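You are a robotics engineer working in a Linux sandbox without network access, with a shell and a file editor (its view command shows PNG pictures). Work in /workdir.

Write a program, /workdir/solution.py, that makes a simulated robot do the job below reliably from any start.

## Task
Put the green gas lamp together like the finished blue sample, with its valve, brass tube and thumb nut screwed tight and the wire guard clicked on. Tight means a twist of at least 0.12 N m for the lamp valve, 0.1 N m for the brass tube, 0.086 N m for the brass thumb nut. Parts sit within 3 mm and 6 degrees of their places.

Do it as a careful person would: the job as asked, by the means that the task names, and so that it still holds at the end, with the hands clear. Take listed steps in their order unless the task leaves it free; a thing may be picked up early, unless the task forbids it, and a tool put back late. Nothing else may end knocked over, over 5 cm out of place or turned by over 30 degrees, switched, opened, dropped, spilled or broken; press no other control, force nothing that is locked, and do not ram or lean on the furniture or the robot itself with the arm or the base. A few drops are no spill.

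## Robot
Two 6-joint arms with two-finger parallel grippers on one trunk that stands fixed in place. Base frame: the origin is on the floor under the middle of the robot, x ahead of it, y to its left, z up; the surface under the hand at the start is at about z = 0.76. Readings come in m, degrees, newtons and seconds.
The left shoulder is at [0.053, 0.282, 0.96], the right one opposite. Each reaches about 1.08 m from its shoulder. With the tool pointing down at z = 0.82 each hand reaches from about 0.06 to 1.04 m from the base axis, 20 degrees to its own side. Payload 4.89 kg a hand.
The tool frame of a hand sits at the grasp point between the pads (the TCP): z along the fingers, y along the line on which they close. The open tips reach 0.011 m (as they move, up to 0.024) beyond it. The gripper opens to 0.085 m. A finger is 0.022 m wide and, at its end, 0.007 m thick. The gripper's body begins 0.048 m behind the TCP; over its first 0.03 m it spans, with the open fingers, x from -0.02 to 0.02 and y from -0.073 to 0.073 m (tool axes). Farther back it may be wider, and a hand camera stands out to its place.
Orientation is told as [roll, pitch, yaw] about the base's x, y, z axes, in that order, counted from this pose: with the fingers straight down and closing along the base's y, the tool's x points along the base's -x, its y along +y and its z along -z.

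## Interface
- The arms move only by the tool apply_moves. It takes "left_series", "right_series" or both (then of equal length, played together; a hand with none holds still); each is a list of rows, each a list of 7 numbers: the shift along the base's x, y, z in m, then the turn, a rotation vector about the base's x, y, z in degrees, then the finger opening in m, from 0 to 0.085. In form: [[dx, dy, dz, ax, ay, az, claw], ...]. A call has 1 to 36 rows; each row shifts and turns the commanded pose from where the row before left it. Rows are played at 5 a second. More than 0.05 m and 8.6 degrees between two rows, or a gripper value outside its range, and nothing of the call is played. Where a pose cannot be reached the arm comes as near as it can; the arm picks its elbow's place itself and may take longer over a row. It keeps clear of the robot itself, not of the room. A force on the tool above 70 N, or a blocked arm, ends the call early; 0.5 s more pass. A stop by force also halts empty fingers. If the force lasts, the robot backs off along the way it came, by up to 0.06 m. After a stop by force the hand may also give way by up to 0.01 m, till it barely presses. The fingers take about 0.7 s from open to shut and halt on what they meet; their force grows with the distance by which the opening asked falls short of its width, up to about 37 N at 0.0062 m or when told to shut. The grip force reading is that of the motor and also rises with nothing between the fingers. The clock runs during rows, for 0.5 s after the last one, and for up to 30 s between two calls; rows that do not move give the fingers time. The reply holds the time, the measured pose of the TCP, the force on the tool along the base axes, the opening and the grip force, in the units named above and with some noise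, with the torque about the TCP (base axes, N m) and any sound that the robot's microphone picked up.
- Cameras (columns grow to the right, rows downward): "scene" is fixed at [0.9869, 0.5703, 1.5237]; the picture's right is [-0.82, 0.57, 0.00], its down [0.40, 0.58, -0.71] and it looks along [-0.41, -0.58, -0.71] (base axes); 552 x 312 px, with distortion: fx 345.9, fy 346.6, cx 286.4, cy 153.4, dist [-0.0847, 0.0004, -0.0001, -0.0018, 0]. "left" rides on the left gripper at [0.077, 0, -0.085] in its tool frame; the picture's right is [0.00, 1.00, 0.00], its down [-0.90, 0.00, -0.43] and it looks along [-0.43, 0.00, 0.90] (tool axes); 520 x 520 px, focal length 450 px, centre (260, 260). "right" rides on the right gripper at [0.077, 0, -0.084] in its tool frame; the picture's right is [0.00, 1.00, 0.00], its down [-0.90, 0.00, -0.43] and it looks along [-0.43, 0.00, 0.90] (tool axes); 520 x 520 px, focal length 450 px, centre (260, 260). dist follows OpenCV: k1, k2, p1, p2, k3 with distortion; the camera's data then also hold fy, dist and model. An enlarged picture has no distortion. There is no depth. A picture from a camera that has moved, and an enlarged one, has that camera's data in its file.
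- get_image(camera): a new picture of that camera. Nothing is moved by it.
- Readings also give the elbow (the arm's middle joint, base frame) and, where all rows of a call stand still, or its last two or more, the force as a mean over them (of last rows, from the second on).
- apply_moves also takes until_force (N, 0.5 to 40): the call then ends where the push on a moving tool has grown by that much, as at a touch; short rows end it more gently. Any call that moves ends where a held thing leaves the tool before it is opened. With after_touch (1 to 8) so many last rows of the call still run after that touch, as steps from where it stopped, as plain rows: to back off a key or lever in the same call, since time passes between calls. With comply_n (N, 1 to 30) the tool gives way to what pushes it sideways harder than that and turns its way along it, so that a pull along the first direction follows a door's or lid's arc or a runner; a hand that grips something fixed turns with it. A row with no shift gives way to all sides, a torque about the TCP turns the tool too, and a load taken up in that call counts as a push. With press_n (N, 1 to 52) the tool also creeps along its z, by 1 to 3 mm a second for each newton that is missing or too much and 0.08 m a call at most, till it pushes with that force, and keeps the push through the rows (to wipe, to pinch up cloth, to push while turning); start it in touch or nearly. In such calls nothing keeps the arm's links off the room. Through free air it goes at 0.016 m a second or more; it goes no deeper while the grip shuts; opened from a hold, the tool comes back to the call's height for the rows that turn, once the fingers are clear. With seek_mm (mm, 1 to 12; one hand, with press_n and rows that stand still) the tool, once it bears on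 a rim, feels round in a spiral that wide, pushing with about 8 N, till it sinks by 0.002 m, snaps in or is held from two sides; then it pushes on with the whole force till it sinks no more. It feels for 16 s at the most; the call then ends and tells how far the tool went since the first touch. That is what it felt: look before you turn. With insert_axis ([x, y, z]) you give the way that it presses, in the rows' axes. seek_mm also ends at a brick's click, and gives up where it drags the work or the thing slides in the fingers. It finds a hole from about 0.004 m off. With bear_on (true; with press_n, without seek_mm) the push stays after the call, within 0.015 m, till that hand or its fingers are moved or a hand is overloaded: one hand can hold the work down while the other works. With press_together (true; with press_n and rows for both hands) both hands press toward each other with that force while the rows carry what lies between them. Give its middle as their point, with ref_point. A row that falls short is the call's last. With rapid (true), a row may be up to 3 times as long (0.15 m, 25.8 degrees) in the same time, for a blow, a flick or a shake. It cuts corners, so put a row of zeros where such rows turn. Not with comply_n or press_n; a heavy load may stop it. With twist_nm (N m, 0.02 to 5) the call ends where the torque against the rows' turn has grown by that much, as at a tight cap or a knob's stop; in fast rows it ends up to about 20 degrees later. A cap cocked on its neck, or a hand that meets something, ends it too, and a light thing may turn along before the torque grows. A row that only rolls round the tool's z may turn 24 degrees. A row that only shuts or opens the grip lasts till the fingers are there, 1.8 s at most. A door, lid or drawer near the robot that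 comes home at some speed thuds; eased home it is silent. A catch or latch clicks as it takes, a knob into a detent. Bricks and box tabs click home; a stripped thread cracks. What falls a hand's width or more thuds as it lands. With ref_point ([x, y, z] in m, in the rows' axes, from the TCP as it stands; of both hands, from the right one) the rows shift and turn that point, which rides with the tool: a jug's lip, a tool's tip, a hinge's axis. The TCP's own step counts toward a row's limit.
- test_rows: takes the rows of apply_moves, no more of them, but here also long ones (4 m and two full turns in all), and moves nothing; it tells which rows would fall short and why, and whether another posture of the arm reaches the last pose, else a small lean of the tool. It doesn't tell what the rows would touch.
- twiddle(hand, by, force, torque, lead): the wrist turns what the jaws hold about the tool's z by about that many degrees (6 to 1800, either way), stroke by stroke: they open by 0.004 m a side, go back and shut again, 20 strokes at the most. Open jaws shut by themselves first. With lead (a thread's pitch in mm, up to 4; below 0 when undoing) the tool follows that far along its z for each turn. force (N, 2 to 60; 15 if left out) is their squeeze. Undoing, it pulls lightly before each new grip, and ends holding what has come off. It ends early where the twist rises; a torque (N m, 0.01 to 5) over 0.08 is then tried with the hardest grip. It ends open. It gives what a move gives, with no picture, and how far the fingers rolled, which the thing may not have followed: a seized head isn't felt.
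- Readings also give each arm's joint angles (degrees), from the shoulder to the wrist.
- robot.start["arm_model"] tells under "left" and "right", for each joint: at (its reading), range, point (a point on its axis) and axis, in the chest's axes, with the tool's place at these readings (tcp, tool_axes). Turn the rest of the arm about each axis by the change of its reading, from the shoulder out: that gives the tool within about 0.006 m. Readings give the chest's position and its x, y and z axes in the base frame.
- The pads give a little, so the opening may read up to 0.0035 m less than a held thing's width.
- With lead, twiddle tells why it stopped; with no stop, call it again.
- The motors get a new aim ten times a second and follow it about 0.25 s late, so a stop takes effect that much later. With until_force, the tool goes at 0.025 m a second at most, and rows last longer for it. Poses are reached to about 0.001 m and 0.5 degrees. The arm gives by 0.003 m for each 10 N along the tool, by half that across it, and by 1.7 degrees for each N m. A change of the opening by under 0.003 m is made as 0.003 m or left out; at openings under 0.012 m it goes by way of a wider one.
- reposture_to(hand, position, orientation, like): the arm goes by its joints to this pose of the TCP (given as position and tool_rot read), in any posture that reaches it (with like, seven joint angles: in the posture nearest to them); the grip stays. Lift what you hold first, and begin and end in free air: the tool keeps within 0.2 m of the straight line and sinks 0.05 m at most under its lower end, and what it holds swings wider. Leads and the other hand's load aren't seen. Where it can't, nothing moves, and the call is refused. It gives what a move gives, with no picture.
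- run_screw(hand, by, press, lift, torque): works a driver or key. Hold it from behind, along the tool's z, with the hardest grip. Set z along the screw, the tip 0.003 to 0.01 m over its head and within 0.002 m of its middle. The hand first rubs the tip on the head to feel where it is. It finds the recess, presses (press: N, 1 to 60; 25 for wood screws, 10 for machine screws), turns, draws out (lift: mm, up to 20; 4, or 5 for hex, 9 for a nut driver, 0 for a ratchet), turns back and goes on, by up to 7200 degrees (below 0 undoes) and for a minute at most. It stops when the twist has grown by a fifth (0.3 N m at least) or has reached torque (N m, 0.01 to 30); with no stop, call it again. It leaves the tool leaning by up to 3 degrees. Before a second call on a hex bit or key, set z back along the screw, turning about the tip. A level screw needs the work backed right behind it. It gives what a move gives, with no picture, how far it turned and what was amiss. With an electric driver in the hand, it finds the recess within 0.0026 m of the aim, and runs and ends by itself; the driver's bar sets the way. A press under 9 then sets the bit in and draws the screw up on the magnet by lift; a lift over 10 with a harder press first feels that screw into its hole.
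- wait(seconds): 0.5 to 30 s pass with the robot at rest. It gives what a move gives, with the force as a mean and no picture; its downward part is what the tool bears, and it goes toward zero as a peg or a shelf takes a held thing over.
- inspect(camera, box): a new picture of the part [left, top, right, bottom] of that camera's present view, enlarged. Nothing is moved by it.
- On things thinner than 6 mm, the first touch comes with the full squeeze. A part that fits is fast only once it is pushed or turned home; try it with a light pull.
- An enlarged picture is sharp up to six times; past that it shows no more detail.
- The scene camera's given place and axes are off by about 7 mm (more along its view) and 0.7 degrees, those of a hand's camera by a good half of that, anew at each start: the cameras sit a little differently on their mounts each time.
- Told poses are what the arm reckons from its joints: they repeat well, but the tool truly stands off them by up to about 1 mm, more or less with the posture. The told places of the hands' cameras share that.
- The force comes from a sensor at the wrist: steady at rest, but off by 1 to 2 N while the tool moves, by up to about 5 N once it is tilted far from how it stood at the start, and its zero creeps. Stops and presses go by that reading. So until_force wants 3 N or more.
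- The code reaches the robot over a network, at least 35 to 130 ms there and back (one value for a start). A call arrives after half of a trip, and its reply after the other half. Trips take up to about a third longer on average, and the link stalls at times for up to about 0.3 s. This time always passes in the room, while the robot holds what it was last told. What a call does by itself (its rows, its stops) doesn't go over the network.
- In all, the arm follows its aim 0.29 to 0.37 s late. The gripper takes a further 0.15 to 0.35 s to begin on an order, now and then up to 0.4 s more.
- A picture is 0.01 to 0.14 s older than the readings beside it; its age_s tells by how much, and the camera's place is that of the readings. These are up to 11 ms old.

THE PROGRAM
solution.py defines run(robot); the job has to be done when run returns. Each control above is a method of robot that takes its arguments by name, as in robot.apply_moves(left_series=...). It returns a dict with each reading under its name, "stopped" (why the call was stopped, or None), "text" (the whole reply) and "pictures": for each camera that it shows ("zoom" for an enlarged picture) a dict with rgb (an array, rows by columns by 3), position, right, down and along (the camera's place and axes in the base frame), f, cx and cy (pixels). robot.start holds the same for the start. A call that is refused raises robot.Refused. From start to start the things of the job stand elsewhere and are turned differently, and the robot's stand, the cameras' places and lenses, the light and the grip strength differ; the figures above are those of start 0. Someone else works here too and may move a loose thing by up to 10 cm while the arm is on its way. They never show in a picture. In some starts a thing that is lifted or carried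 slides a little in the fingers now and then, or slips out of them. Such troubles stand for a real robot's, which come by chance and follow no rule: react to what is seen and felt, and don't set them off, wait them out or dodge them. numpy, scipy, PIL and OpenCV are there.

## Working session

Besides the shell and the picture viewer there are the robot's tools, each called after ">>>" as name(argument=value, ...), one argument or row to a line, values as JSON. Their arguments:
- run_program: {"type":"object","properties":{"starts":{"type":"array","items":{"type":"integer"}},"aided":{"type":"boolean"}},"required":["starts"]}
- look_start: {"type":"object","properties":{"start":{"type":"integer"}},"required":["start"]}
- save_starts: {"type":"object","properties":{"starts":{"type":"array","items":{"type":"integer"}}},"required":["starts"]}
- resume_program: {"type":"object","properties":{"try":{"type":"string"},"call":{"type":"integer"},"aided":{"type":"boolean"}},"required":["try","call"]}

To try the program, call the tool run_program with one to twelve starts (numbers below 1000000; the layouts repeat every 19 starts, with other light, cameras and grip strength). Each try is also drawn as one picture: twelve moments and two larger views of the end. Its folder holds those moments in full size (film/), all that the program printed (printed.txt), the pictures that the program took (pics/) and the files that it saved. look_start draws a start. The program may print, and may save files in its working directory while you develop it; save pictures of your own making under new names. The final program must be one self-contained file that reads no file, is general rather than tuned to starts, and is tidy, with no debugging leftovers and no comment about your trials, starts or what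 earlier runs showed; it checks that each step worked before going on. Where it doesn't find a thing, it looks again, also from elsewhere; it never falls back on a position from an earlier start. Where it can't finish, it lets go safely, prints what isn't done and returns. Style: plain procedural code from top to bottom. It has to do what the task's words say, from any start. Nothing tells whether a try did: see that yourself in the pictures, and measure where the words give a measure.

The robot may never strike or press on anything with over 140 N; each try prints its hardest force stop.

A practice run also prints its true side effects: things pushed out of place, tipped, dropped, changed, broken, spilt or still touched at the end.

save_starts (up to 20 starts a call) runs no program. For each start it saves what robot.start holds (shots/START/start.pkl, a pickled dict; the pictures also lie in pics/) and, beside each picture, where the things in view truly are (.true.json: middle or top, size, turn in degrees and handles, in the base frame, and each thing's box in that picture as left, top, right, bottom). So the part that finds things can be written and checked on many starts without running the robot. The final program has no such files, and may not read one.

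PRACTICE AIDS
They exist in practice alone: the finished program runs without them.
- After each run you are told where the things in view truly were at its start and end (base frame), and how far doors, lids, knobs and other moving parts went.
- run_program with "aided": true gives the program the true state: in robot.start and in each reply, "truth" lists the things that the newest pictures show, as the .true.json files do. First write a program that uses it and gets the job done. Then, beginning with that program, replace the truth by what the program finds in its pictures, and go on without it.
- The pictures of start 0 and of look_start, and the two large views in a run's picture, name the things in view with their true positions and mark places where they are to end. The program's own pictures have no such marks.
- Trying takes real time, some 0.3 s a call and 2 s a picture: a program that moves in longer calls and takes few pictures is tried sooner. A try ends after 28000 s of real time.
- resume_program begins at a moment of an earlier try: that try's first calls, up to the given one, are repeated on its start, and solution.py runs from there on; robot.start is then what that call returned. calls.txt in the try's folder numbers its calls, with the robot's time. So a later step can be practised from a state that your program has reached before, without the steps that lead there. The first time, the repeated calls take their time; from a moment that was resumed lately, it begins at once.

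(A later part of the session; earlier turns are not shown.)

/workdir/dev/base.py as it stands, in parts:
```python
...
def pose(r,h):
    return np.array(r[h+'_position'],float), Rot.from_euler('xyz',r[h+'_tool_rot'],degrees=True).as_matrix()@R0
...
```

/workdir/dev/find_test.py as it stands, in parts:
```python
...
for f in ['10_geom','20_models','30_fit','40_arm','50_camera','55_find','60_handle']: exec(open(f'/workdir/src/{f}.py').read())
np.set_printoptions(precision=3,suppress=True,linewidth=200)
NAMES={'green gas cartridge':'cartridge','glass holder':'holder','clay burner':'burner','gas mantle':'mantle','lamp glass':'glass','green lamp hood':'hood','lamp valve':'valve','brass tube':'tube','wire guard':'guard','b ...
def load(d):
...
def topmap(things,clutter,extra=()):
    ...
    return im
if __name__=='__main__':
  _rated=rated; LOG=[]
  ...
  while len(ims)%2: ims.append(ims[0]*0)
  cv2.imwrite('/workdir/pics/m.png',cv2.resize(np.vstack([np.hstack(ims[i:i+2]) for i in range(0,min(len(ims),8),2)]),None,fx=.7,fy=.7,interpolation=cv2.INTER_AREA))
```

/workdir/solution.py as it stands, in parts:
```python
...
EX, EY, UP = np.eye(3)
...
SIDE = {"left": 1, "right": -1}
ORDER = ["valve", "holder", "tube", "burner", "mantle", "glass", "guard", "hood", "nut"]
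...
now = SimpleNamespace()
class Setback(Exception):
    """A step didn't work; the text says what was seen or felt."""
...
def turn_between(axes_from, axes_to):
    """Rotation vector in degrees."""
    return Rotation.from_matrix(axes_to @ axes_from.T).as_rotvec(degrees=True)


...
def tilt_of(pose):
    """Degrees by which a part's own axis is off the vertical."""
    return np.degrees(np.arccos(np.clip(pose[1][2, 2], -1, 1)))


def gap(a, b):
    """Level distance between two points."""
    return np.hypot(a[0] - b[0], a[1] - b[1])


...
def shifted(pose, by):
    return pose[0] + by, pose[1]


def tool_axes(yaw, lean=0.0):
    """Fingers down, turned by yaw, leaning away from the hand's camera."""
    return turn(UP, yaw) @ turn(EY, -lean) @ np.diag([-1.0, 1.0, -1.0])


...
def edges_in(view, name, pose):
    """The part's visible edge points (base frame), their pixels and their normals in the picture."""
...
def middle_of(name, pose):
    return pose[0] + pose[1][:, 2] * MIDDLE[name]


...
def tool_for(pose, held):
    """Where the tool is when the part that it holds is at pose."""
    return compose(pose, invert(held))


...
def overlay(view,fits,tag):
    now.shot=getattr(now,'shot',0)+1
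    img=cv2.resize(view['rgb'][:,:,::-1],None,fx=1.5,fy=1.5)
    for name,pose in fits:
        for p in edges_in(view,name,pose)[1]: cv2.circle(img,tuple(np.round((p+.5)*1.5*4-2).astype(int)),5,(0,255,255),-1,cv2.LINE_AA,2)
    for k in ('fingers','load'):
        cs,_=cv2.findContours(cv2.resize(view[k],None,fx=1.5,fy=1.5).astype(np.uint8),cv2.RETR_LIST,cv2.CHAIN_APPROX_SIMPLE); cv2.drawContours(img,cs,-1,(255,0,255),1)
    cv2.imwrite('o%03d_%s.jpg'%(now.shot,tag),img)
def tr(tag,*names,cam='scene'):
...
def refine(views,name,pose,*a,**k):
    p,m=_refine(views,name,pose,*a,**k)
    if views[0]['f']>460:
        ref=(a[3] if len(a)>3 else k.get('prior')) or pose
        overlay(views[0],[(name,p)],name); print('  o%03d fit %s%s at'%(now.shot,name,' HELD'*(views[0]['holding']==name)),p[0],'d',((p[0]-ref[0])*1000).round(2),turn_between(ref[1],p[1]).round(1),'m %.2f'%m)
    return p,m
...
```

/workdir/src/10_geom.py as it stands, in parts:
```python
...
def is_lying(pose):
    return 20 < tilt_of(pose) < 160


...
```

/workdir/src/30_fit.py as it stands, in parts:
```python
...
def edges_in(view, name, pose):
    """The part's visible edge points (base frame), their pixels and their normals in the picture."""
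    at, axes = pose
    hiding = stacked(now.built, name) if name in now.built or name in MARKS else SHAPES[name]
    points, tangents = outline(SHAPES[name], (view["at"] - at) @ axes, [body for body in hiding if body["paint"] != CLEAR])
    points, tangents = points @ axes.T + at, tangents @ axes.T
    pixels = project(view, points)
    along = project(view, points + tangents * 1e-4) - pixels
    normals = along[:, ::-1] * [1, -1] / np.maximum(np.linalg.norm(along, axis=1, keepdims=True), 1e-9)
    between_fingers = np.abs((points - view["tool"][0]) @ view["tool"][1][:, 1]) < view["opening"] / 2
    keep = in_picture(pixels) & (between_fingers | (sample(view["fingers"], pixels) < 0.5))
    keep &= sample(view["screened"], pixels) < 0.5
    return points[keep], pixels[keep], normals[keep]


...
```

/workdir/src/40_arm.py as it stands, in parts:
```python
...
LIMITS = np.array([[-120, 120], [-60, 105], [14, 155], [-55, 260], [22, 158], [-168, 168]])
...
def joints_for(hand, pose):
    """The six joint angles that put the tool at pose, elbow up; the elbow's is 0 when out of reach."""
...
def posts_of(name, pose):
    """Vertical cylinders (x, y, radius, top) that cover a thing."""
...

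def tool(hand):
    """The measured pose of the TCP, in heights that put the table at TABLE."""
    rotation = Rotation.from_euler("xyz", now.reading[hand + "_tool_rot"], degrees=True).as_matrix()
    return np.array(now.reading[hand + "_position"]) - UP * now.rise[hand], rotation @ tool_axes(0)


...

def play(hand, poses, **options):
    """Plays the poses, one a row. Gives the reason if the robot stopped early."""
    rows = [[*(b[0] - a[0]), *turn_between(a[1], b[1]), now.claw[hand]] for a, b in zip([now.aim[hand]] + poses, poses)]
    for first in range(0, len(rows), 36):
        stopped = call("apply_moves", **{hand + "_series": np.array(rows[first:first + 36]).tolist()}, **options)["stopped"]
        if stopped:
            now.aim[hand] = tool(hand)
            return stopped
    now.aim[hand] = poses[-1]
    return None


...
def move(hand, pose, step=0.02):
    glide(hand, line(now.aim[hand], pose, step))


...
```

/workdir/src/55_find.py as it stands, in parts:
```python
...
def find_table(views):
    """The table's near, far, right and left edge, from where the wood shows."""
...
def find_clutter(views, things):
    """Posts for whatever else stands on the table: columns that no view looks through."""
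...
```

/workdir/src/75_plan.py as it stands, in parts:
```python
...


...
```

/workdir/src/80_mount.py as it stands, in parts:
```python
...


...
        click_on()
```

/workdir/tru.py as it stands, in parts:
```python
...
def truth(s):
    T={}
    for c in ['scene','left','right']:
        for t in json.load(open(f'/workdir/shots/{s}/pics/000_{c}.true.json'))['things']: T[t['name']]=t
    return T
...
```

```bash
    at, room = tool_for(pose, grasp[1]), 0.02
    for other in (at, backed(at, 0.07), shifted(at, UP * 0.04)):
        room = min(room, clearance(hand, other, grasp[0] + SPARE, around))
        if room < 0.005:
            return None
    seen = sight(hand, shifted(backed(at, 0.06), -at[1][:, 0] * 0.04), at[0] + at[1][:, 2] * 0.015, around)
    return (room - strain(hand, at) - 0.3 * max(0.02 - seen, 0) - 0.006 * np.hypot(*at[1][:2, 2])
            + now.chance.uniform(0, 0.003 * min(now.setbacks, 3)))


def ranked(grasps, pose, around):
    """(ease, hand, grasp) for all that have room, the best first."""
    found = [(ease_of(hand, grasp, pose, around), hand, grasp) for grasp in grasps for hand in SIDE]
    return sorted((entry for entry in found if entry[0] is not None), key=lambda entry: -entry[0])


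# ---------------------------------------------------------------- looking closely

def level_frame(pose):
    """Axes along and across a lying part, and up."""
    along = unit(pose[1][:, 2] * [1, 1, 0]) if is_lying(pose) else EX
    return np.stack([along, cross(UP, along), UP], 1)


def slack_of(name, pose):
    """How a part that rests on the table can be off, in its level frame."""
    keyed = 8 * (name in ("valve", "guard"))
    return (3, 3, 0.3, keyed, 0.5, 5) if is_lying(pose) else (3, 3, 0.3, 0, 0, keyed)


def fit_resting(view, name, pose, radius):
    """The pose of a part that is within radius of pose and at its height, and how well it matches."""
    start, _ = slide(view, name, pose, radius)
    found, match = refine([view], name, start, slack_of(name, pose), level_frame(pose))
    return shifted(found, UP * (middle_of(name, pose) - middle_of(name, found))[2]), match


def measure(hand, name, pose, radius=0.01):
    """The exact pose of a part that is near pose, from an enlarged picture."""
    if name == "cartridge":
        return measure(hand, "nipple", pose, radius)
    view = close_view(hand, name, pose, radius)
    found, match = fit_resting(view, name, pose, radius)
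    if is_lying(pose) and name in ("valve", "tube", "burner", "mantle", "nut"):
        reverse, rival = fit_resting(view, name, compose(found, (UP * 2 * MIDDLE[name], turn(EX, 180))), radius)
        if rival > match + 0.04:
            found, match = reverse, rival
    if match < (0.35 if name in now.built else 0.5):
        raise Setback(f"the {name} doesn't show where it was")
    return found


def look_pose(hand, pose, opening, load=None):
    """The pose shifted so that the camera looks more nearly along the fingers at what is under them."""
    around = posts()
    for by in (0.055, 0.04, 0.02):
        aside = shifted(pose, -pose[1][:, 0] * by)
        if min(clearance(hand, between(pose, aside, share), opening, around, load) for share in (0.5, 1)) > 0.006:
            return aside
    return pose


def holds(hand):
    return width(hand) > now.claw[hand] + 0.0015


def check_hold(hand):
    """Measures how the part sits in the fingers; gives how far it has moved in them, in m and degrees."""
    name, held = now.load[hand]
    if not holds(hand):
        raise Setback(f"the {name} has left the fingers")
    expected = compose(tool(hand), held)
    view = close_view(hand, name, expected, 0.008)
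    keyed = 6 * (name in ("valve", "guard"))
    spin = (0.7, 1.5, keyed) if abs(held[1][2, 2]) > 0.98 else (3, 3, 3)
    start, _ = slide(view, name, expected, 0.006, unit(middle_of(name, expected) - view["at"]))
    pose, match = refine([view], name, start, (1.5, 1, 0.3, *spin), view["tool"][1], prior=expected)
    if np.linalg.norm(middle_of(name, pose) - middle_of(name, expected)) > 1.8 * MM or match < 0.5:
        pose, match = refine([view], name, start, (4, 1.5, 6, 2, 8, max(spin[2], 1)), view["tool"][1],
                             (3, 2, 1.5, 1, 0.6, 0.4, 0.3, 0.3), expected)
    if match < 0.4:
        return np.inf, np.inf
    now.load[hand] = name, compose(invert(view["tool"]), pose)
    return np.linalg.norm(middle_of(name, pose) - middle_of(name, expected)), tilt_of(compose(invert(expected), pose))


# ---------------------------------------------------------------- picking up and setting down

def come_to(hand, name, at, back):
    """Brings the open fingers round a part, along the tool's axis."""
    glide(hand, line(now.aim[hand], backed(at, back), 0.02) + line(backed(at, back), backed(at, min(back, 0.04)), 0.01))
    if feel(hand, at, 5, 0.004) and np.linalg.norm(tool(hand)[0] - at[0]) > 2.5 * MM:
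        raise Setback(f"the fingers met something on their way to the {name}")


def grip(hand, name, size):
    set_claw(hand, size - 0.005 if name in FRAIL else 0)
    if not -0.0035 < width(hand) - size < 0.002:
        raise Setback(f"the fingers shut to {width(hand) / MM:.0f} mm on the {name}")


def pick(hand, name, grasp):
    size, held = grasp
    back, planned = 0.07 if name in ("glass", "guard") else 0.06, now.things[name]
    travel(hand, look_pose(hand, backed(tool_for(planned, held), back), size + SPARE), size + SPARE)
    pose = now.things[name] = measure(hand, name, planned)
    if pose[1][:, 2] @ planned[1][:, 2] < 0.9:
        raise Setback(f"the {name} lies another way than it seemed to")
    come_to(hand, name, tool_for(pose, held), back)
    grip(hand, name, size)
    place, axes = compose(invert(tool(hand)), pose)
    now.load[hand], now.taken = (name, (np.array([place[0], held[0][1], place[2]]), axes)), now.things.pop(name)
    move(hand, shifted(now.aim[hand], UP * (0.009 if name == "cartridge" else 0.03)), 0.006)


def let_go(hand, back=0.06):
    now.load[hand] = None
    set_claw(hand, width(hand) + SPARE)
    move(hand, backed(now.aim[hand], back), 0.012)


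def set_down(hand, pose):
    name = now.load[hand][0]
    if name == "cartridge":
        move(hand, shifted(tool_for(pose, now.load[hand][1]), UP * 0.009), 0.008)
    else:
        travel(hand, shifted(tool_for(pose, now.load[hand][1]), UP * 0.03))
        check_hold(hand)
        move(hand, shifted(tool_for(pose, now.load[hand][1]), UP * 0.014), 0.008)
    if not feel(hand, shifted(tool_for(pose, now.load[hand][1]), -UP * 0.01), 4, 0.0012):
        raise Setback(f"the {name} didn't touch the table")
    now.things[name] = pose
    let_go(hand)
    now.things[name] = measure(hand, name, pose)
E
cat > src/70_survey.py <<'E'


# ---------------------------------------------------------------- the survey and the cameras' calibration

def survey():
    """Looks over the table from above with both hands, and from more places while something is missing."""
    wanted = ["sample", "cartridge"] + [name for name in ORDER if name not in now.built]
    views = []
    for attempt in range(3):
        for hand in sorted(SIDE, key=lambda hand: now.parked[hand]):
            for x, y in ((0.7, 0.12), (0.66, 0.33)):
                dx, dy, yaw = now.chance.uniform(-1, 1, 3) * [0.05, 0.08, 25] * (attempt + now.setbacks > 1 or attempt > 0)
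                travel(hand, (np.array([x + dx, SIDE[hand] * y + dy, 1.15]), tool_axes(yaw, 6)), 0.085)
                views.append(wide_view(hand))
                views[-1]["hues"] = hues_of(views[-1])
        now.table = find_table(views)
        things = locate(views, wanted)
        missing = [name for name in wanted[1:] if name not in things]
        if not missing:
            break
    now.things, now.clutter = things, find_clutter(views, things)
    if missing:
        raise Setback("not found: " + ", ".join(missing))


def touch_table(hand):
    """Finds the table's height in this arm's own reckoning."""
    grid, around = cells(0.02).reshape(-1, 3), posts()
    grid = grid[[inset(at) > 0.04 for at in grid]]
    merits = np.minimum(distances(grid, around), 0.06) - 0.1 * np.hypot(grid[:, 0] - 0.72, grid[:, 1] - 0.1 * SIDE[hand])
    poses = ((at + UP * tip_length(0.02), tool_axes(yaw)) for at in grid[np.argsort(-merits)] for yaw in (0, 45, -45))
    pose = next((pose for pose in poses if all(clearance(hand, backed(pose, by), 0.02, around) > 0.02 for by in (0, 0.04))), None)
    if pose is None:
        raise Setback("no free place on the table")
    travel(hand, backed(pose, 0.04), 0.02)
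    if not feel(hand, backed(pose, -0.02), 3.5, 0.002):
        raise Setback("the fingers didn't touch the table")
    move(hand, backed(now.aim[hand], 0.004))
    feel(hand, backed(now.aim[hand], -0.008), 3.5, 0.0005)
    now.rise[hand] += tool(hand)[0][2] - pose[0][2]
    now.aim[hand] = tool(hand)
    move(hand, backed(pose, 0.05))


# From where a hand looks at a part to calibrate its camera: offset (m) and yaw.
LOOKS = [(0, 0, 0.19, 0), (0, 0, 0.07, 0), (0, 0, 0.07, 80), (0, 0, 0.19, 80), (0, 0.06, 0.13, 0), (-0.045, 0, 0.11, 0),
         (0.06, 0, 0.11, 0), (0, -0.06, 0.13, 0), (0, 0, 0.19, -80), (0, 0, 0.07, -80)]


def looks_at(hand, name):
    at, around = middle_of(name, now.things[name]), posts(name)
    poses = [(now.things[name][0] + offset, tool_axes(yaw)) for *offset, yaw in LOOKS]
    return [pose for pose in poses if clearance(hand, pose, 0.085, around) > 0.018 and sight(hand, pose, at, around) > 0.012]


def calibrate(hand):
    """Finds how the camera sits on the hand, from pictures of one standing part from many sides."""
    standing = [name for name in ("holder", "hood", "burner", "nut") if name in now.things and tilt_of(now.things[name]) < 20]
    if not standing:
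        raise Setback("no part stands where the cameras can be calibrated on it")
    touch_table(hand)
    name = max(standing, key=lambda name: len(looks_at(hand, name)) + now.chance.uniform(0, 3 * now.setbacks))
    first, height, sights = now.mount[hand], middle_of(name, now.things[name])[2], []

    def mount_for(guess):
        return compose(first, (guess[:3], Rotation.from_rotvec(guess[3:6]).as_matrix()))

    def errors(guess):
        found = [guess[:3] / 0.04, guess[3:6] / 0.07]
        for at, seen in sights:
            eye, axes = compose(at, mount_for(guess))
            local = (np.append(guess[6:], height) - eye) @ axes
            found.append((local[:2] - seen * local[2]) / MM)
        return np.concatenate(found)

    guess = np.r_[np.zeros(6), now.things[name][0][:2]]
    for pose in looks_at(hand, name):
        travel(hand, pose, 0.085)
        radius = 0.016 if len(sights) < 4 else 0.008
        view = close_view(hand, name, now.things[name], radius)
        found, match = fit_resting(view, name, now.things[name], radius)
        if match > 0.5:
            local = (middle_of(name, found) - view["at"]) @ view["axes"]
            sights.append((view["tool"], local[:2] / local[2]))
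            guess = least_squares(errors, guess, x_scale=MM, loss="soft_l1", f_scale=0.3).x
            now.mount[hand], now.things[name] = mount_for(guess), (np.append(guess[6:], TABLE), np.eye(3))
    if len(sights) < 6 or np.abs(errors(guess)[6:]).mean() > 0.35:
        now.mount[hand] = first
        raise Setback(f"the {hand} camera's pictures of the {name} don't agree")
    now.calibrated[hand] = True
E
cat > src/75_plan.py <<'E'


# ---------------------------------------------------------------- arranging the parts on the table

STAND = 0.095  # the radius that the cartridge's feet take up


def loose_parts():
    return [name for name in ORDER if name in now.things and name not in now.built]


def lamp_before(name):
    """Posts for the lamp at the work spot, as it will be when this part's turn comes."""
    parts = ["cartridge"] + ORDER[:ORDER.index(name)]
    return [post for part in parts for post in posts_of(part, (now.spot + UP * SEAT[part], now.things["cartridge"][1]))]


def lane_to(spot):
    """Posts for the room that the cartridge needs on its way to spot."""
    return np.array([(*at[:2], STAND, TABLE) for at in np.linspace(now.things["cartridge"][0], spot, 8)])


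def room_beside(found, lane):
    """The least level distance between two sets of posts."""
    found = np.array(found)
    return (distances(np.c_[found[:, :2], np.zeros(len(found))], lane) - found[:, 2]).min()


def in_the_way(spot):
    return [name for name in loose_parts() if room_beside(posts_of(name, now.things[name]), lane_to(spot)) < 0.004]


def choose_spot():
    """Where to build the lamp: both hands reach down on it there, and little has to be cleared away."""
    start, fixed = now.things["cartridge"][0], posts("cartridge", *ORDER)
    best = None
    for spot in [start] + [at for at in cells(0.01).reshape(-1, 3) if inset(at) > 0.07 and abs(at[1]) < 0.2 and at[0] < 0.85]:
        high = spot + UP * 0.345, tool_axes(0)
        if min(joints_for(hand, high)[2] for hand in SIDE) < LIMITS[2, 0] + 2:
            continue
        room = distances(spot[None] + UP * 0.05, fixed)[0]
        if spot is start:
            cost = -0.5 - 0.3 * len(in_the_way(spot))
        elif room_beside(fixed, lane_to(spot)[1:]) > 0:
            cost = 3 * gap(spot, start) + 20 * max(0.1 - inset(spot), 0)
        else:
            continue
        cost += 0.5 * len(in_the_way(spot)) + 60 * max(0.135 - room, 0)
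        if best is None or cost < best[0]:
            best = cost, spot
    if best is None:
        raise Setback("no place to build the lamp")
    return best[1]


def free_spots(name, near):
    """(cost, place) for some places where the part can be put down, well apart from one another."""
    size = max(r for r, _ in STEPS[name]) * MM + 0.012 * (name == "valve")
    grid = cells(0.015).reshape(-1, 3)
    grid = grid[[inset(at) > size + 0.02 and abs(at[1]) < 0.5 and min(gap(at, shoulder(hand)) for hand in SIDE) < 0.87 for at in grid]]
    room = distances(grid, np.vstack([posts(name), lane_to(now.spot)])) - size
    costs = 0.3 * np.maximum(0.06 - room, 0) + 0.02 * np.hypot(*(grid - near).T[:2]) + 0.1 * np.maximum(0.07 - np.array([inset(at) for at in grid]), 0)
    chosen = []
    for index in np.argsort(costs):
        if room[index] > 0.012 and len(chosen) < 16 and all(gap(grid[index], at) > 0.05 for _, at in chosen):
            chosen.append((costs[index], grid[index]))
    return chosen


def is_handy(name, pose):
    """Whether the part can be taken on from there: straight down if it stands, to be stood up if it lies."""
    grasps = side_grasps(name, pose, (30, 40)) if is_lying(pose) else top_grasps(name, pose)
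    around = np.vstack([posts(name, "cartridge"), lamp_before(name)])
    return any((ease_of(hand, grasp, pose, around) or 0) > 0.004 for grasp in grasps for hand in SIDE)


def best_move(name, pose, options):
    """(hand, grasp, new pose) that leaves the part standing, or else lying a better way; None if there is none."""
    around = posts(name)
    for height, axes in [(0, np.eye(3))] + [(pose[0][2] - TABLE, pose[1])] * is_lying(pose):
        plans = []
        usable = [option for option in options if (axes @ option[2][1][1].T)[2, 2] < -0.2][:12]
        for cost, spot in free_spots(name, middle_of(name, pose)):
            for yaw in range(0, 360, 30):
                turned = turn(UP, yaw) @ axes
                target = spot + UP * height - turned[:, 2] * [1, 1, 0] * MIDDLE[name], turned
                if room_beside(posts_of(name, target), np.vstack([around, lane_to(now.spot)])) < 0.008:
                    continue
                for ease, hand, grasp in usable:
                    there = ease_of(hand, grasp, target, around)
                    if there is not None:
                        plans.append((min(ease, there) + 0.3 * (ease + there) - cost, hand, grasp, target))
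        refused = []
        for _, hand, grasp, target in sorted(plans, key=lambda plan: -plan[0]):
            if len(refused) < 40 and not any(target is other for other in refused):
                if is_handy(name, target):
                    return hand, grasp, target
                refused.append(target)
    return None


def relocate(name):
    """Moves a part to a handy place or, where it is hemmed in, one of its neighbours."""
    middle = middle_of(name, now.things[name])
    for part in sorted(loose_parts(), key=lambda part: gap(middle_of(part, now.things[part]), middle))[:4]:
        pose = now.things[part]
        plan = best_move(part, pose, ranked(any_grasps(part, pose), pose, posts(part)))
        if plan:
            pick(plan[0], part, plan[1])
            set_down(plan[0], plan[2])
            return
    raise Setback(f"no way to move the {name}")


def bring_cartridge():
    now.spot = choose_spot()
    for _ in range(12):
        pose, blocking = now.things["cartridge"], in_the_way(now.spot)
        if blocking:
            relocate(blocking[0])
            continue
        if gap(pose[0], now.spot) < 0.008:
            return
        around, target = posts("cartridge"), (now.spot, pose[1])
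        for _, hand, grasp in ranked(any_grasps("cartridge", pose), pose, around):
            if all(ease_of(hand, grasp, between(pose, target, share), around) for share in (0.25, 0.5, 0.75, 1)):
                pick(hand, "cartridge", grasp)
                set_down(hand, target)
                break
        else:
            raise Setback("no way to carry the cartridge")
    raise Setback("the cartridge's way doesn't get clear")


def make_room(name):
    """Moves a part away while that is easy, if the growing lamp would come to bar the way to it."""
    for _ in range(4):
        pose, around = now.things[name], np.vstack([posts("cartridge", *ORDER), lamp_before(name)])
        if any((ease_of(hand, grasp, pose, around) or 0) > 0.003 for grasp in any_grasps(name, pose) for hand in SIDE):
            return
        relocate(name)


def fetch(name):
    """Gets the part upright into a hand that points straight down; gives that hand."""
    for _ in range(6):
        pose = now.things[name]
        options = ranked(top_grasps(name, pose), pose, posts(name)) if tilt_of(pose) < 20 else []
        if options:
            pick(options[0][1], name, options[0][2])
            return options[0][1]
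        relocate(name)
    raise Setback(f"the {name} doesn't come to stand where a hand can take it")
E
cat > src/80_mount.py <<'E'


# ---------------------------------------------------------------- mounting

# What a part is aimed at, how far over its seat it clears the lamp, and how far over it it first touches (mm).
FITS = dict(valve=("nipple", 7, 4.5), holder=("neck", 9, 0), tube=("neck", 6, 4), burner=("tube", 9, 0),
            mantle=("burner", 10.5, 0), glass=("holder", 70, 0), guard=("holder", 78, 1.6), hood=("boss", 26, 0),
            nut=("stud", 6, 4.8))
# Threads: lead (mm), the most that they take (degrees), the twist asked for, and those to turn to at first and at last.
THREADS = dict(valve=(1.35, 1500, 0.12, 0.14, 0.17), tube=(1.3, 1500, 0.1, 0.13, 0.16), nut=(1.0, 2400, 0.086, 0.11, 0.12))
FIRST_TURN = 90


def seat_of(name):
    return now.things["cartridge"][0] + UP * SEAT[name], now.things["cartridge"][1]


def aim_at(hand, mark):
    """Measures where the lamp's axis is."""
    pose = seat_of(mark)
    by = (measure(hand, mark, pose, 0.006)[0] - pose[0]) * [1, 1, 0]
    now.things.update({name: shifted(now.things[name], by) for name in now.built})


def best_yaw(hand, poses_for):
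    """The tool's axes at which all of poses_for(axes) have the most room."""
    around, options = posts(*now.built), []
    for yaw in range(-180, 180, 10):
        poses = poses_for(tool_axes(yaw))
        rolls = [joints_for(hand, pose)[5] for pose in poses]
        room = min(clearance(hand, pose, width(hand) + SPARE, around) for pose in poses)
        if room > 0.004 and np.ptp(rolls) < 180:
            options.append((min(room, 0.03) - max(strain(hand, pose) for pose in poses) + now.chance.uniform(0, 0.003 * now.setbacks), yaw))
    if not options:
        raise Setback(f"the {hand} hand has no room over the lamp")
    return tool_axes(max(options)[1])


def screwed(pose, degrees):
    """The pose turned clockwise, seen from above."""
    return pose[0], turn(UP, -degrees) @ pose[1]


def ease_off(hand):
    """Takes a push back, so that the fingers don't drop when they open."""
    now.aim[hand] = tool(hand)
    push = now.reading[hand + "_ft_force"][2]
    if push > 3:
        play(hand, [shifted(now.aim[hand], UP * push * 0.3 * MM)] * 3)
        now.aim[hand] = tool(hand)


def put_on(name):
    """Sets the part on the lamp; a screw part is given its first turn."""
    hand = fetch(name)
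    mark, clear, touch = FITS[name][0], FITS[name][1] * MM, FITS[name][2] * MM

    def tool_at(axes, height):
        return seat_of(name)[0] + UP * height - axes @ now.load[hand][1][0], axes

    def poses_for(axes):
        hover = tool_at(axes, clear + 0.015)
        return [hover, shifted(hover, -axes[:, 0] * 0.055), tool_at(axes, 0), screwed(tool_at(axes, 0), FIRST_TURN * (name in THREADS))]

    axes = best_yaw(hand, poses_for)
    look = poses_for(axes)[1]
    while -1 < clearance(hand, look, width(hand), posts(), now.load[hand]) < 0.002 and look[0][2] < 1.15:
        look = shifted(look, UP * 0.004)
    travel(hand, look)
    aim_at(hand, mark)
    slid, tipped = check_hold(hand)
    if slid > 1.3 * MM or tipped > 2.5:
        raise Setback(f"the {name} has shifted in the fingers")
    move(hand, tool_at(axes, clear + 0.015))
    move(hand, tool_at(axes, clear + 0.004))
    touched = feel(hand, tool_at(axes, touch - 0.003), 4, 0.0015)
    off = tool(hand)[0][2] - tool_at(axes, touch)[0][2]
    if not (touched and holds(hand)) or off > (1.3 if name in THREADS else 2) * MM:
        raise Setback(f"the {name} didn't go into its place; it came to {off / MM:+.1f} mm")
    now.built.append(name)
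    now.things[name] = seat_of(name)
    if name in THREADS:
        play(hand, line(now.aim[hand], screwed(now.aim[hand], FIRST_TURN), 1), press_n=5)
        ease_off(hand)
    at = compose(tool(hand), now.load[hand][1])
    now.things[name] = np.append(seat_of(name)[0][:2], at[0][2]), at[1]
    let_go(hand, 0.05)
    look_over(hand, name)


def look_over(hand, name):
    """Makes sure by a picture that the part sits on the lamp."""
    mark = dict(valve="neck", guard="boss").get(name, name)
    pose = now.things[name]
    view = close_view(hand, mark, pose)
    found, match = refine([view], mark, pose, (1, 1, 2, 2, 2, 0), reaches=(2, 1.5, 1, 0.6, 0.4, 0.3))
    if match < 0.3 or np.linalg.norm(middle_of(mark, found) - middle_of(mark, pose)) > 0.003:
        raise Setback(f"the {name} doesn't show in its place on the lamp")


def take_on_lamp(name, tips):
    """Grips a part on the lamp, with the tool on the lamp's axis and the finger tips that far over the part's foot."""
    size = TOP_GRIPS[name][0] * MM
    hand = min(SIDE, key=lambda hand: now.parked[hand])

    def tool_at(axes):
        return now.things[name][0] + UP * (tips + tip_length(size)), axes

    def poses_for(axes):
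        hover = backed(tool_at(axes), 0.05)
        return [hover, shifted(hover, -axes[:, 0] * 0.055), tool_at(axes), screwed(tool_at(axes), 60)]

    axes = best_yaw(hand, poses_for)
    travel(hand, poses_for(axes)[1], size + SPARE)
    mark = dict(valve="neck", guard="boss").get(name, name)
    by = (measure(hand, mark, now.things[name], 0.005)[0] - now.things[name][0]) * [1, 1, 0]
    now.things.update({part: shifted(now.things[part], by) for part in now.built})
    come_to(hand, name, tool_at(axes), 0.05)
    grip(hand, name, size)
    return hand


def twist_of(hand):
    return call("wait", seconds=0.5)[hand + "_torque"][2]


def tighten(name):
    lead, most, asked, first, last = THREADS[name]
    tips = 0.0275 if name == "valve" else TOP_GRIPS[name][1] * MM
    hand = take_on_lamp(name, tips)
    over = tool(hand)[0][2] - now.things[name][0][2]
    rolled = 0
    while rolled < most:
        reading = call("twiddle", hand=hand, by=min(1800, max(most - rolled, 90)), force=15, torque=first, lead=lead)
        now.aim[hand], now.claw[hand] = tool(hand), width(hand)
        rolled += max(abs(reading.get("fingers rolled", 0)), 100)
        now.things[name] = shifted(now.things[name], UP * (max(tool(hand)[0][2] - over, seat_of(name)[0][2]) - now.things[name][0][2]))
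        if reading["stopped"]:
            break
    pose = now.things[name][0] + UP * over, tool(hand)[1]
    roll = joints_for(hand, pose)[5]
    if not LIMITS[5, 0] < roll - 70 * SIDE[hand] < LIMITS[5, 1]:
        move(hand, screwed(pose, -80))
    rest = twist_of(hand)
    grip(hand, name, TOP_GRIPS[name][0] * MM)
    twist = 0
    for _ in range(24):
        play(hand, [screwed(now.aim[hand], 2.5)] * 3, press_n=6)
        twist = max(twist, twist_of(hand) - rest)
        if twist > last - 0.005:
            break
    ease_off(hand)
    let_go(hand, 0.05)
    if twist < 1.2 * asked:
        raise Setback(f"the {name} only came to a twist of {twist:.2f} N m")
    now.things[name] = seat_of(name)[0], now.things[name][1]
    look_over(hand, name)


def click_on():
    hand = take_on_lamp("guard", TOP_GRIPS["guard"][1] * MM)
    for force in (12, 22, 32, 42, 52):
        play(hand, [now.aim[hand]] * 8, press_n=force)
        clicked = any(sound in now.reading["text"] for sound in ("snap", "click"))
        if clicked:
            break
    ease_off(hand)
    let_go(hand, 0.05)
    if not clicked:
        raise Setback("the guard didn't click")
    now.things["guard"] = seat_of("guard")[0], now.things["guard"][1]
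    look_over(hand, "guard")


def mount(name):
    if name not in now.built:
        put_on(name)
    if name in THREADS:
        tighten(name)
    if name == "guard":
        click_on()
E
cat > src/90_run.py <<'E'


# ---------------------------------------------------------------- the job

def retreat(hand):
    """Draws the hand back from whatever it is at; it lets go first unless it carries something."""
    now.aim[hand] = tool(hand)
    if now.load[hand] and not holds(hand):
        now.load[hand] = None
    if not now.load[hand] and holds(hand):
        set_claw(hand, width(hand) + SPARE)
    if now.load[hand] and now.load[hand][0] == "cartridge":
        feel(hand, shifted(now.aim[hand], -UP * 0.02), 4, 0.0012)
        now.things["cartridge"] = compose(tool(hand), now.load[hand][1])
        let_go(hand)
    way = UP if now.load[hand] else -now.aim[hand][1][:, 2]
    pose, around = now.aim[hand], posts()
    for _ in range(14):
        higher = shifted(pose, way * 0.01)
        if clearance(hand, pose, width(hand), around, now.load[hand]) > 0.01 and pose[0][2] > TABLE + 0.06:
            break
        pose = higher if joints_for(hand, higher)[2] > 5 else pose
    move(hand, pose, 0.006)


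def empty_hands():
    """Brings the hands into the clear, and what they carry down onto the table."""
    for hand in SIDE:
        if now.parked[hand]:
            continue
        retreat(hand)
        if now.load[hand]:
            name, held = now.load[hand]
            plan = best_move(name, now.taken, [(0.02, hand, (width(hand), held))])
            set_down(hand, plan[2] if plan else now.taken)


def persist(step, *arguments):
    """Does a step; after a setback it empties the hands, looks over the table anew and tries again."""
    for now.setbacks in range(8):
        try:
            if now.setbacks:
                empty_hands()
            if now.setbacks and step is not survey:
                survey()
            return step(*arguments)
        except Setback as setback:
            print(f"Setback: {setback}.")
    raise Setback("too many setbacks")


def begin(robot):
    now.robot, now.reading, now.chance, now.setbacks = robot, robot.start, np.random.default_rng(0), 0
    now.things, now.clutter, now.built, now.table, now.spot = {}, [], ["cartridge"], (0.3, 1.2, -0.8, 0.8), None
    now.rise, now.load = dict.fromkeys(SIDE, 0.0), dict.fromkeys(SIDE)
    now.parked, now.calibrated = dict.fromkeys(SIDE, False), dict.fromkeys(SIDE, False)
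    now.aim, now.claw, now.mount = {hand: tool(hand) for hand in SIDE}, dict.fromkeys(SIDE, 0.085), {}
    for hand in SIDE:
        picture = robot.start["pictures"][hand]
        axes = Rotation.from_matrix(np.stack([picture["right"], picture["down"], picture["along"]], 1)).as_matrix()
        now.mount[hand] = compose(invert(tool(hand)), (np.array(picture["position"]), axes))


def run(robot):
    begin(robot)
    to_do = list(ORDER)
    try:
        persist(survey)
        for hand in sorted(SIDE, key=lambda hand: now.parked[hand]):
            persist(calibrate, hand)
        persist(survey)
        persist(bring_cartridge)
        for name in ORDER:
            persist(make_room, name)
        for name in ORDER:
            persist(mount, name)
            to_do.remove(name)
    except Setback as setback:
        print(f"Giving up: {setback}.")
    try:
        empty_hands()
        for hand in SIDE:
            if not now.parked[hand]:
                park(hand)
    except Setback as setback:
        print(f"The hands aren't put away: {setback}.")
    print("Not done: " + ", ".join(to_do) + "." if to_do else "The lamp is put together.")
E
grep -rn "fingers rolled" runs/021_start5/solution.py dev/*.py | head -3; python3 - <<'E'
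import pickle
r=pickle.load(open('/workdir/shots/0/start.pkl','rb')); print(r.keys())
E
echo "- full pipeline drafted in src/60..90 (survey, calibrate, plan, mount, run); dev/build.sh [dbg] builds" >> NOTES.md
```

```text
dict_keys(['stopped', 'text', 't', 'left_position', 'left_tool_rot', 'left_ft_force', 'left_torque', 'left_grip_width', 'left_grip_force', 'left_joint angles', 'left_elbow', 'right_position', 'right_tool_rot', 'right_ft_force', 'right_torque', 'right_grip_width', 'right_grip_force', 'right_joint angles', 'right_elbow', 'chest position', 'chest axes', 'pictures', 'arm_model'])
```

```bash
cd /workdir; python3 - <<'E'
s=open('src/80_mount.py').read()
s=s.replace('''    roll = joints_for(hand, pose)[5]
    if not LIMITS[5, 0] < roll - 70 * SIDE[hand] < LIMITS[5, 1]:
        move(hand, screwed(pose, -80))
''','''    if any(abs(joints_for(hand, screwed(pose, angle))[5]) > LIMITS[5, 1] for angle in range(10, 71, 10)):
        move(hand, screwed(pose, -90))
''')
open('src/80_mount.py','w').write(s)
E
cat > dev/dbg.py <<'E'


# ---- DEBUG
import pickle, base64, time as _time, traceback
np.set_printoptions(precision=4,suppress=True,linewidth=200)
DBG=SimpleNamespace(calls=0,shot=0,step=0,truth={},f=None,skip=0,stop=None,state=None,t0=_time.time())
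NAMES={'green gas cartridge':'cartridge','glass holder':'holder','clay burner':'burner','gas mantle':'mantle','lamp glass':'glass','green lamp hood':'hood','lamp valve':'valve','brass tube':'tube','wire guard':'guard','brass thumb nut':'nut','finished blue gas lamp':'sample'}
def log(*a):
    if DBG.f is None: DBG.f=open('log.txt','w')
    print('[%3d %6.1f]'%(DBG.calls,now.reading['t']),*a,file=DBG.f,flush=True)
class Proxy:
    def __init__(s,r): s.r=r; s.start=r.start; s.Refused=r.Refused
    def __getattr__(s,k):
        def f(**a):
            DBG.calls+=1; r=getattr(s.r,k)(**a)
            for t in r.get('truth') or []: DBG.truth[NAMES.get(t['name'],t['name'])]=t
            if k in('apply_moves','twiddle'):
                ex=[l for l in r['text'].split('\n') if l and not l.startswith(('left','right','chest','t:'))]
                h=a.get('hand') or ('left' if 'left_series' in a else 'right')
                if ex or 'press_n' in a: log('    ',k,h[0],{q:v for q,v in a.items() if 'series' not in q and q!='hand'},r[h+'_position'],'yaw',r[h+'_tool_rot'][2],'F',r[h+'_ft_force'],'T',r[h+'_torque'],'w',r[h+'_grip_width'],' / '.join(ex).replace('the force on the tool changed by as much as was asked','TOUCH')[:(60 if 'as was asked' in r['text'] and 'heard' not in r['text'] else 400)])
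                if k=='twiddle' and not getattr(DBG,'k',0): DBG.k=1; log([q for q in r if not q.startswith(('left','right'))])
            return r
        return f
def overlay(view,name,pose):
    DBG.shot+=1
    img=view['rgb'][:,:,::-1].copy()
    for p in edges_in(view,name,pose)[1]: cv2.circle(img,tuple(np.round(p*4).astype(int)),4,(0,255,255),-1,cv2.LINE_AA,2)
    for k in ('fingers','screened'):
        cs,_=cv2.findContours(view[k].astype(np.uint8),cv2.RETR_LIST,cv2.CHAIN_APPROX_SIMPLE); cv2.drawContours(img,cs,-1,(255,0,255),1)
    cv2.imwrite('o%03d_%s.jpg'%(DBG.shot,name),img)
_refine=refine
def refine(views,name,pose,*a,**k):
    p,m=_refine(views,name,pose,*a,**k)
    if 'hues' not in views[0]:
        ref=(a[3] if len(a)>3 else k.get('prior')) or pose; overlay(views[0],name,p)
        t=DBG.truth.get(name); held=any(l and l[0]==name for l in now.load.values())
        log('   o%03d fit %s%s'%(DBG.shot,name,' HELD'*held),p[0],'d',((middle_of(name,p)-middle_of(name,ref))*1000).round(2),turn_between(ref[1],p[1]).round(1),'m %.2f'%m,('true %s tilt %s'%(t['centre'],t['tilt'])) if t else '')
    return p,m
def _trace(fn,fmt,after=None):
    g=globals()[fn]
    def w(*a,**k):
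        if fmt: log(' ',fn,fmt(*a,**k))
        r=g(*a,**k)
        if after: log(' ',fn,'->',after(r,*a,**k))
        return r
    globals()[fn]=w
_pp=lambda p:'%s tilt %.0f head %.0f'%(p[0].round(3),tilt_of(p),np.degrees(np.arctan2(p[1][1,2 if is_lying(p) else 0],p[1][0,2 if is_lying(p) else 0])))
_trace('pick',lambda h,n,g:'%s %s %s lean %.0f'%(h,n,_pp(now.things[n]),180-tilt_of(tool_for(now.things[n],g[1]))),lambda r,h,n,g:'w %.1f'%(width(h)*1000))
_trace('set_down',lambda h,p:_pp(p))
_trace('check_hold',None,lambda r,h:'slid %.2f tipped %.1f off-axis %s'%(r[0]*1000,r[1],(now.load[h][1][0]*1000).round(2)))
_trace('choose_spot',None,lambda r:'%s from %s blocking %s'%(r,now.things['cartridge'][0],in_the_way(r)))
_trace('touch_table',None,lambda r,h:'%s rise %.2f'%(h,now.rise[h]*1000))
_trace('calibrate',None,lambda r,h:'%s %s %s'%(h,(now.mount[h][0]*1000).round(2),Rotation.from_matrix(now.mount[h][1]).as_rotvec(degrees=True).round(2)))
_trace('twist_of',None,lambda r,h:r)
_trace('tighten',lambda n:n); _trace('put_on',lambda n:n); _trace('empty_hands',lambda:'')
_feel=feel
def feel(hand,pose,force,step=0.002):
    r=_feel(hand,pose,force,step); log('    feel',r,'left',((tool(hand)[0]-pose[0])*1000).round(2)); return r
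_locate=locate
def locate(views,wanted):
    th=_locate(views,wanted); DBG.ns=getattr(DBG,'ns',0)+1
    for i,v in enumerate(views): cv2.imwrite('s%d_%d.jpg'%(DBG.ns,i),v['rgb'][:,:,::-1])
    log('  table',np.array(now.table),' | '.join('%s %s%s'%(n,(middle_of(n,p)[:2]*1000).round().astype(int),' L'*int(is_lying(p))+(' err %.0f'%(gap(middle_of(n,p),DBG.truth[n]['centre'])*1000) if n in DBG.truth and n in ORDER else '')) for n,p in th.items()))
    return th
_persist=persist
def persist(step,*a):
    DBG.step+=1
    if DBG.step<DBG.skip: return
    if DBG.step==DBG.skip:
        now.__dict__.update(pickle.loads(base64.b64decode(DBG.state)))
    pickle.dump(({k:v for k,v in now.__dict__.items() if k not in('robot','reading')},DBG.calls),open('state%02d.pkl'%DBG.step,'wb'))
    if DBG.stop and DBG.step>=DBG.stop: raise Setback('debug stop')
    log('STEP',DBG.step,step.__name__,a,'real %.0f'%(_time.time()-DBG.t0)); return _persist(step,*a)
_print=print
def print(*a,**k):
    _print(*a,**k)
    if 'file' not in k: log('PRINT',*a)
_run=run
def run(robot):
    try: _run(Proxy(robot))
    finally: log('END real %.0f'%(_time.time()-DBG.t0))
E
cat > dev/build.py <<'E'
"""build.py plain | dbg [stop=K] | resume RUNDIR K [stop=K]"""
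import sys,glob,pickle,base64,py_compile,os
os.chdir('/workdir'); s=''.join(open(f).read() for f in sorted(glob.glob('src/*.py'))); a=sys.argv[1:]
if a[0]!='plain':
    s+=open('dev/dbg.py').read()
    if a[0]=='resume':
        st,calls=pickle.load(open('%s/state%02d.pkl'%(a[1],int(a[2])),'rb'))
        s+='DBG.skip=%s; DBG.calls=%d; DBG.state=%r\n'%(a[2],calls,base64.b64encode(pickle.dumps(st)).decode()); print('resume at call',calls)
    for x in a:
        if x.startswith('stop='): s+='DBG.%s\n'%x
        if x.startswith('extra='): s+=open(x[6:]).read()
open('solution.py','w').write(s); py_compile.compile('solution.py',doraise=True); print(len(s.split('\n')),'lines')
E
cat > dev/dry.py <<'E'
"""Kinematic dry run of the planner on surveyed layouts: dry.py 'glob of dirs'"""
import sys,pickle,glob,time,os,traceback
for f in sorted(glob.glob('/workdir/src/*.py')): exec(open(f).read())
src=open('/workdir/dev/find_test.py').read(); exec(src[src.index('np.set_print'):src.index("if __name__")])
W={}; LOG=[]; POSE={}
def tool(h): return POSE[h]
def width(h): return W[h]
def play(hand,poses,**o):
    now.aim[hand]=POSE[hand]=poses[-1]; now.rows+=len(poses)
    for p in poses:
        j=joints_for(hand,p)
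        if j[2]<3: LOG.append('UNREACH'); break
    if not now.load[hand] and now.claw[hand]>0: W[hand]=now.claw[hand]
    now.reading={'text':'snap',hand+'_ft_force':[0,0,0]}
def feel(hand,pose,force,step=.002):
    f=sys._getframe(1).f_code.co_name
    play(hand,[shifted(pose,UP*dict(set_down=.01,put_on=.003,come_to=0)[f])]); return f!='come_to'
def grip(hand,name,size): W[hand]=size; now.claw[hand]=0
def measure(hand,name,pose,radius=0): return pose
def check_hold(h): return 0,0
def look_over(h,n): pass
def twist_of(h): return 0 if now.claw[h] else .2
def call(c,**a): return {'stopped':'x'}
def survey(): pass
_sd=set_down
def set_down(h,p):
    LOG.append('%s:%s(%s%.0f)>(%.2f,%.2f)%s'%(h[0],now.load[h][0],'L' if is_lying(now.taken) else '',180-tilt_of(tool(h)),*p[0][:2],'L'*int(is_lying(p)))); _sd(h,p); EXTRA.extend(posts_of([n for n in now.things if now.things[n] is p][0],p))
def print2(*a): LOG.append(' '.join(map(str,a)))
_print=print; ims=[]
for d in sorted(glob.glob(sys.argv[1])):
    if os.path.exists(d+'/state05.pkl'): now.__dict__.update(pickle.load(open(d+'/state05.pkl','rb'))[0])
    else:
        if not os.path.exists(d+'/found.pkl'):
            W.update(left=.085,right=.085); _t,_w=tool,width
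            exec(open('/workdir/src/40_arm.py').read().split('def tool(hand)')[1].split('def play')[0].join(['def tool(hand)','']))
            views,T=load(d); now.table=find_table(views); th=locate(views,['sample','cartridge']+ORDER); pickle.dump((now.table,th,find_clutter(views,th),now.mount),open(d+'/found.pkl','wb')); tool,width=_t,_w
        now.table,now.things,now.clutter,now.mount=pickle.load(open(d+'/found.pkl','rb'))
    now.chance=np.random.default_rng(0); now.setbacks=0; now.built=['cartridge']; now.load=dict.fromkeys(SIDE); now.parked=dict.fromkeys(SIDE,True); now.claw=dict.fromkeys(SIDE,.085); now.rows=0
    now.aim={h:(np.array([.48,.4*SIDE[h],1.08]),tool_axes(0)) for h in SIDE}; POSE.update(now.aim); W.update(left=.085,right=.085); LOG.clear(); EXTRA=[]; t0=time.time(); th0=dict(now.things)
    print=print2
    try:
        persist(bring_cartridge); LOG.append('|')
        for n in ORDER: persist(make_room,n)
        LOG.append('|')
        for n in ORDER: persist(mount,n)
    except Setback as e: LOG.append('FAILED')
    print=_print; print(d[-8:],'%.0fs'%(time.time()-t0),'rows',now.rows,' '.join(LOG)); ims.append(topmap(th0,now.clutter,EXTRA))
while len(ims)%2: ims.append(ims[0]*0)
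cv2.imwrite('/workdir/pics/m.png',cv2.resize(np.vstack([np.hstack(ims[i:i+2]) for i in range(0,min(len(ims),8),2)]),None,fx=.7,fy=.7,interpolation=cv2.INTER_AREA))
E
python3 dev/build.py dbg; time python3 dev/dry.py 'runs/007_start*'
```

```text
1616 lines
_start20 1s rows 0 Setback: no place to build the lamp. Setback: no place to build the lamp. Setback: no place to build the lamp. Setback: no place to build the lamp. Setback: no place to build the lamp. Setback: no place to build the lamp. Setback: no place to build the lamp. Setback: no place to build the lamp. FAILEDTraceback (most recent call last):
  File "/workdir/dev/dry.py", line 42, in <module>
    persist(bring_cartridge); LOG.append('|')
    ~~~~~~~^^^^^^^^^^^^^^^^^
  File "<string>", line 46, in persist
  File "<string>", line 120, in bring_cartridge
  File "<string>", line 107, in relocate
  File "<string>", line 80, in best_move
TypeError: can't multiply sequence by non-int of type 'numpy.bool'

real	0m41.290s
user	0m50.831s
sys	0m0.203s
```

```bash
cd /workdir; wc -l src/*; sed -i 's/\[(pose\[0\]\[2\] - TABLE, pose\[1\])\] \* is_lying(pose)/([(pose[0][2] - TABLE, pose[1])] if is_lying(pose) else [])/' src/75_plan.py; python3 - <<'E'
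import glob
for f in sorted(glob.glob('/workdir/src/*.py')): exec(open(f).read())
for z in (0.8,0.88,0.95,1.0,1.03,1.06,1.09,1.105,1.12):
    out=[]
    for lim in (8,14,16,25):
        r=max(r for r in np.arange(.5,1,.002) if joints_for('right',(np.array([.06+r*.85,-.42+r*.5268,z]),tool_axes(0)))[2]>=lim); out.append(round(r,3))
    print(z,out)
import pickle
r=pickle.load(open('/workdir/shots/0/start.pkl','rb'))
for j in r['arm_model']['right']['joints'] if 'joints' in r['arm_model']['right'] else []: print(j['range'])
E
grep -h "hover\|touch t" runs/01[89]_start5/printed.txt | cut -c1-150 | head
```

```text
   71 src/10_geom.py
   68 src/20_models.py
  156 src/30_fit.py
  261 src/40_arm.py
   63 src/50_camera.py
  193 src/55_find.py
  212 src/60_handle.py
   90 src/70_survey.py
  153 src/75_plan.py
  180 src/80_mount.py
   87 src/90_run.py
 1534 total
0.8 [np.float64(0.92), np.float64(0.916), np.float64(0.914), np.float64(0.902)]
0.88 [np.float64(0.908), np.float64(0.904), np.float64(0.902), np.float64(0.89)]
0.95 [np.float64(0.89), np.float64(0.886), np.float64(0.884), np.float64(0.872)]
1.0 [np.float64(0.874), np.float64(0.87), np.float64(0.868), np.float64(0.856)]
1.03 [np.float64(0.862), np.float64(0.858), np.float64(0.856), np.float64(0.844)]
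1.06 [np.float64(0.85), np.float64(0.844), np.float64(0.842), np.float64(0.83)]
1.09 [np.float64(0.834), np.float64(0.83), np.float64(0.828), np.float64(0.816)]
1.105 [np.float64(0.828), np.float64(0.822), np.float64(0.82), np.float64(0.808)]
1.12 [np.float64(0.818), np.float64(0.814), np.float64(0.812), np.float64(0.8)]
hover [ 0.1677  0.1889 82.0894]
  touch t 554.9 [0.7426, -0.011, 1.0055] [-0.2, 0.0, 60.3] F [-0.6, 0.3, 0.7] T [-0.04, -0.04, 0.02] w 0.0175 42.6 stopped in row 19 (left hand): the 
```

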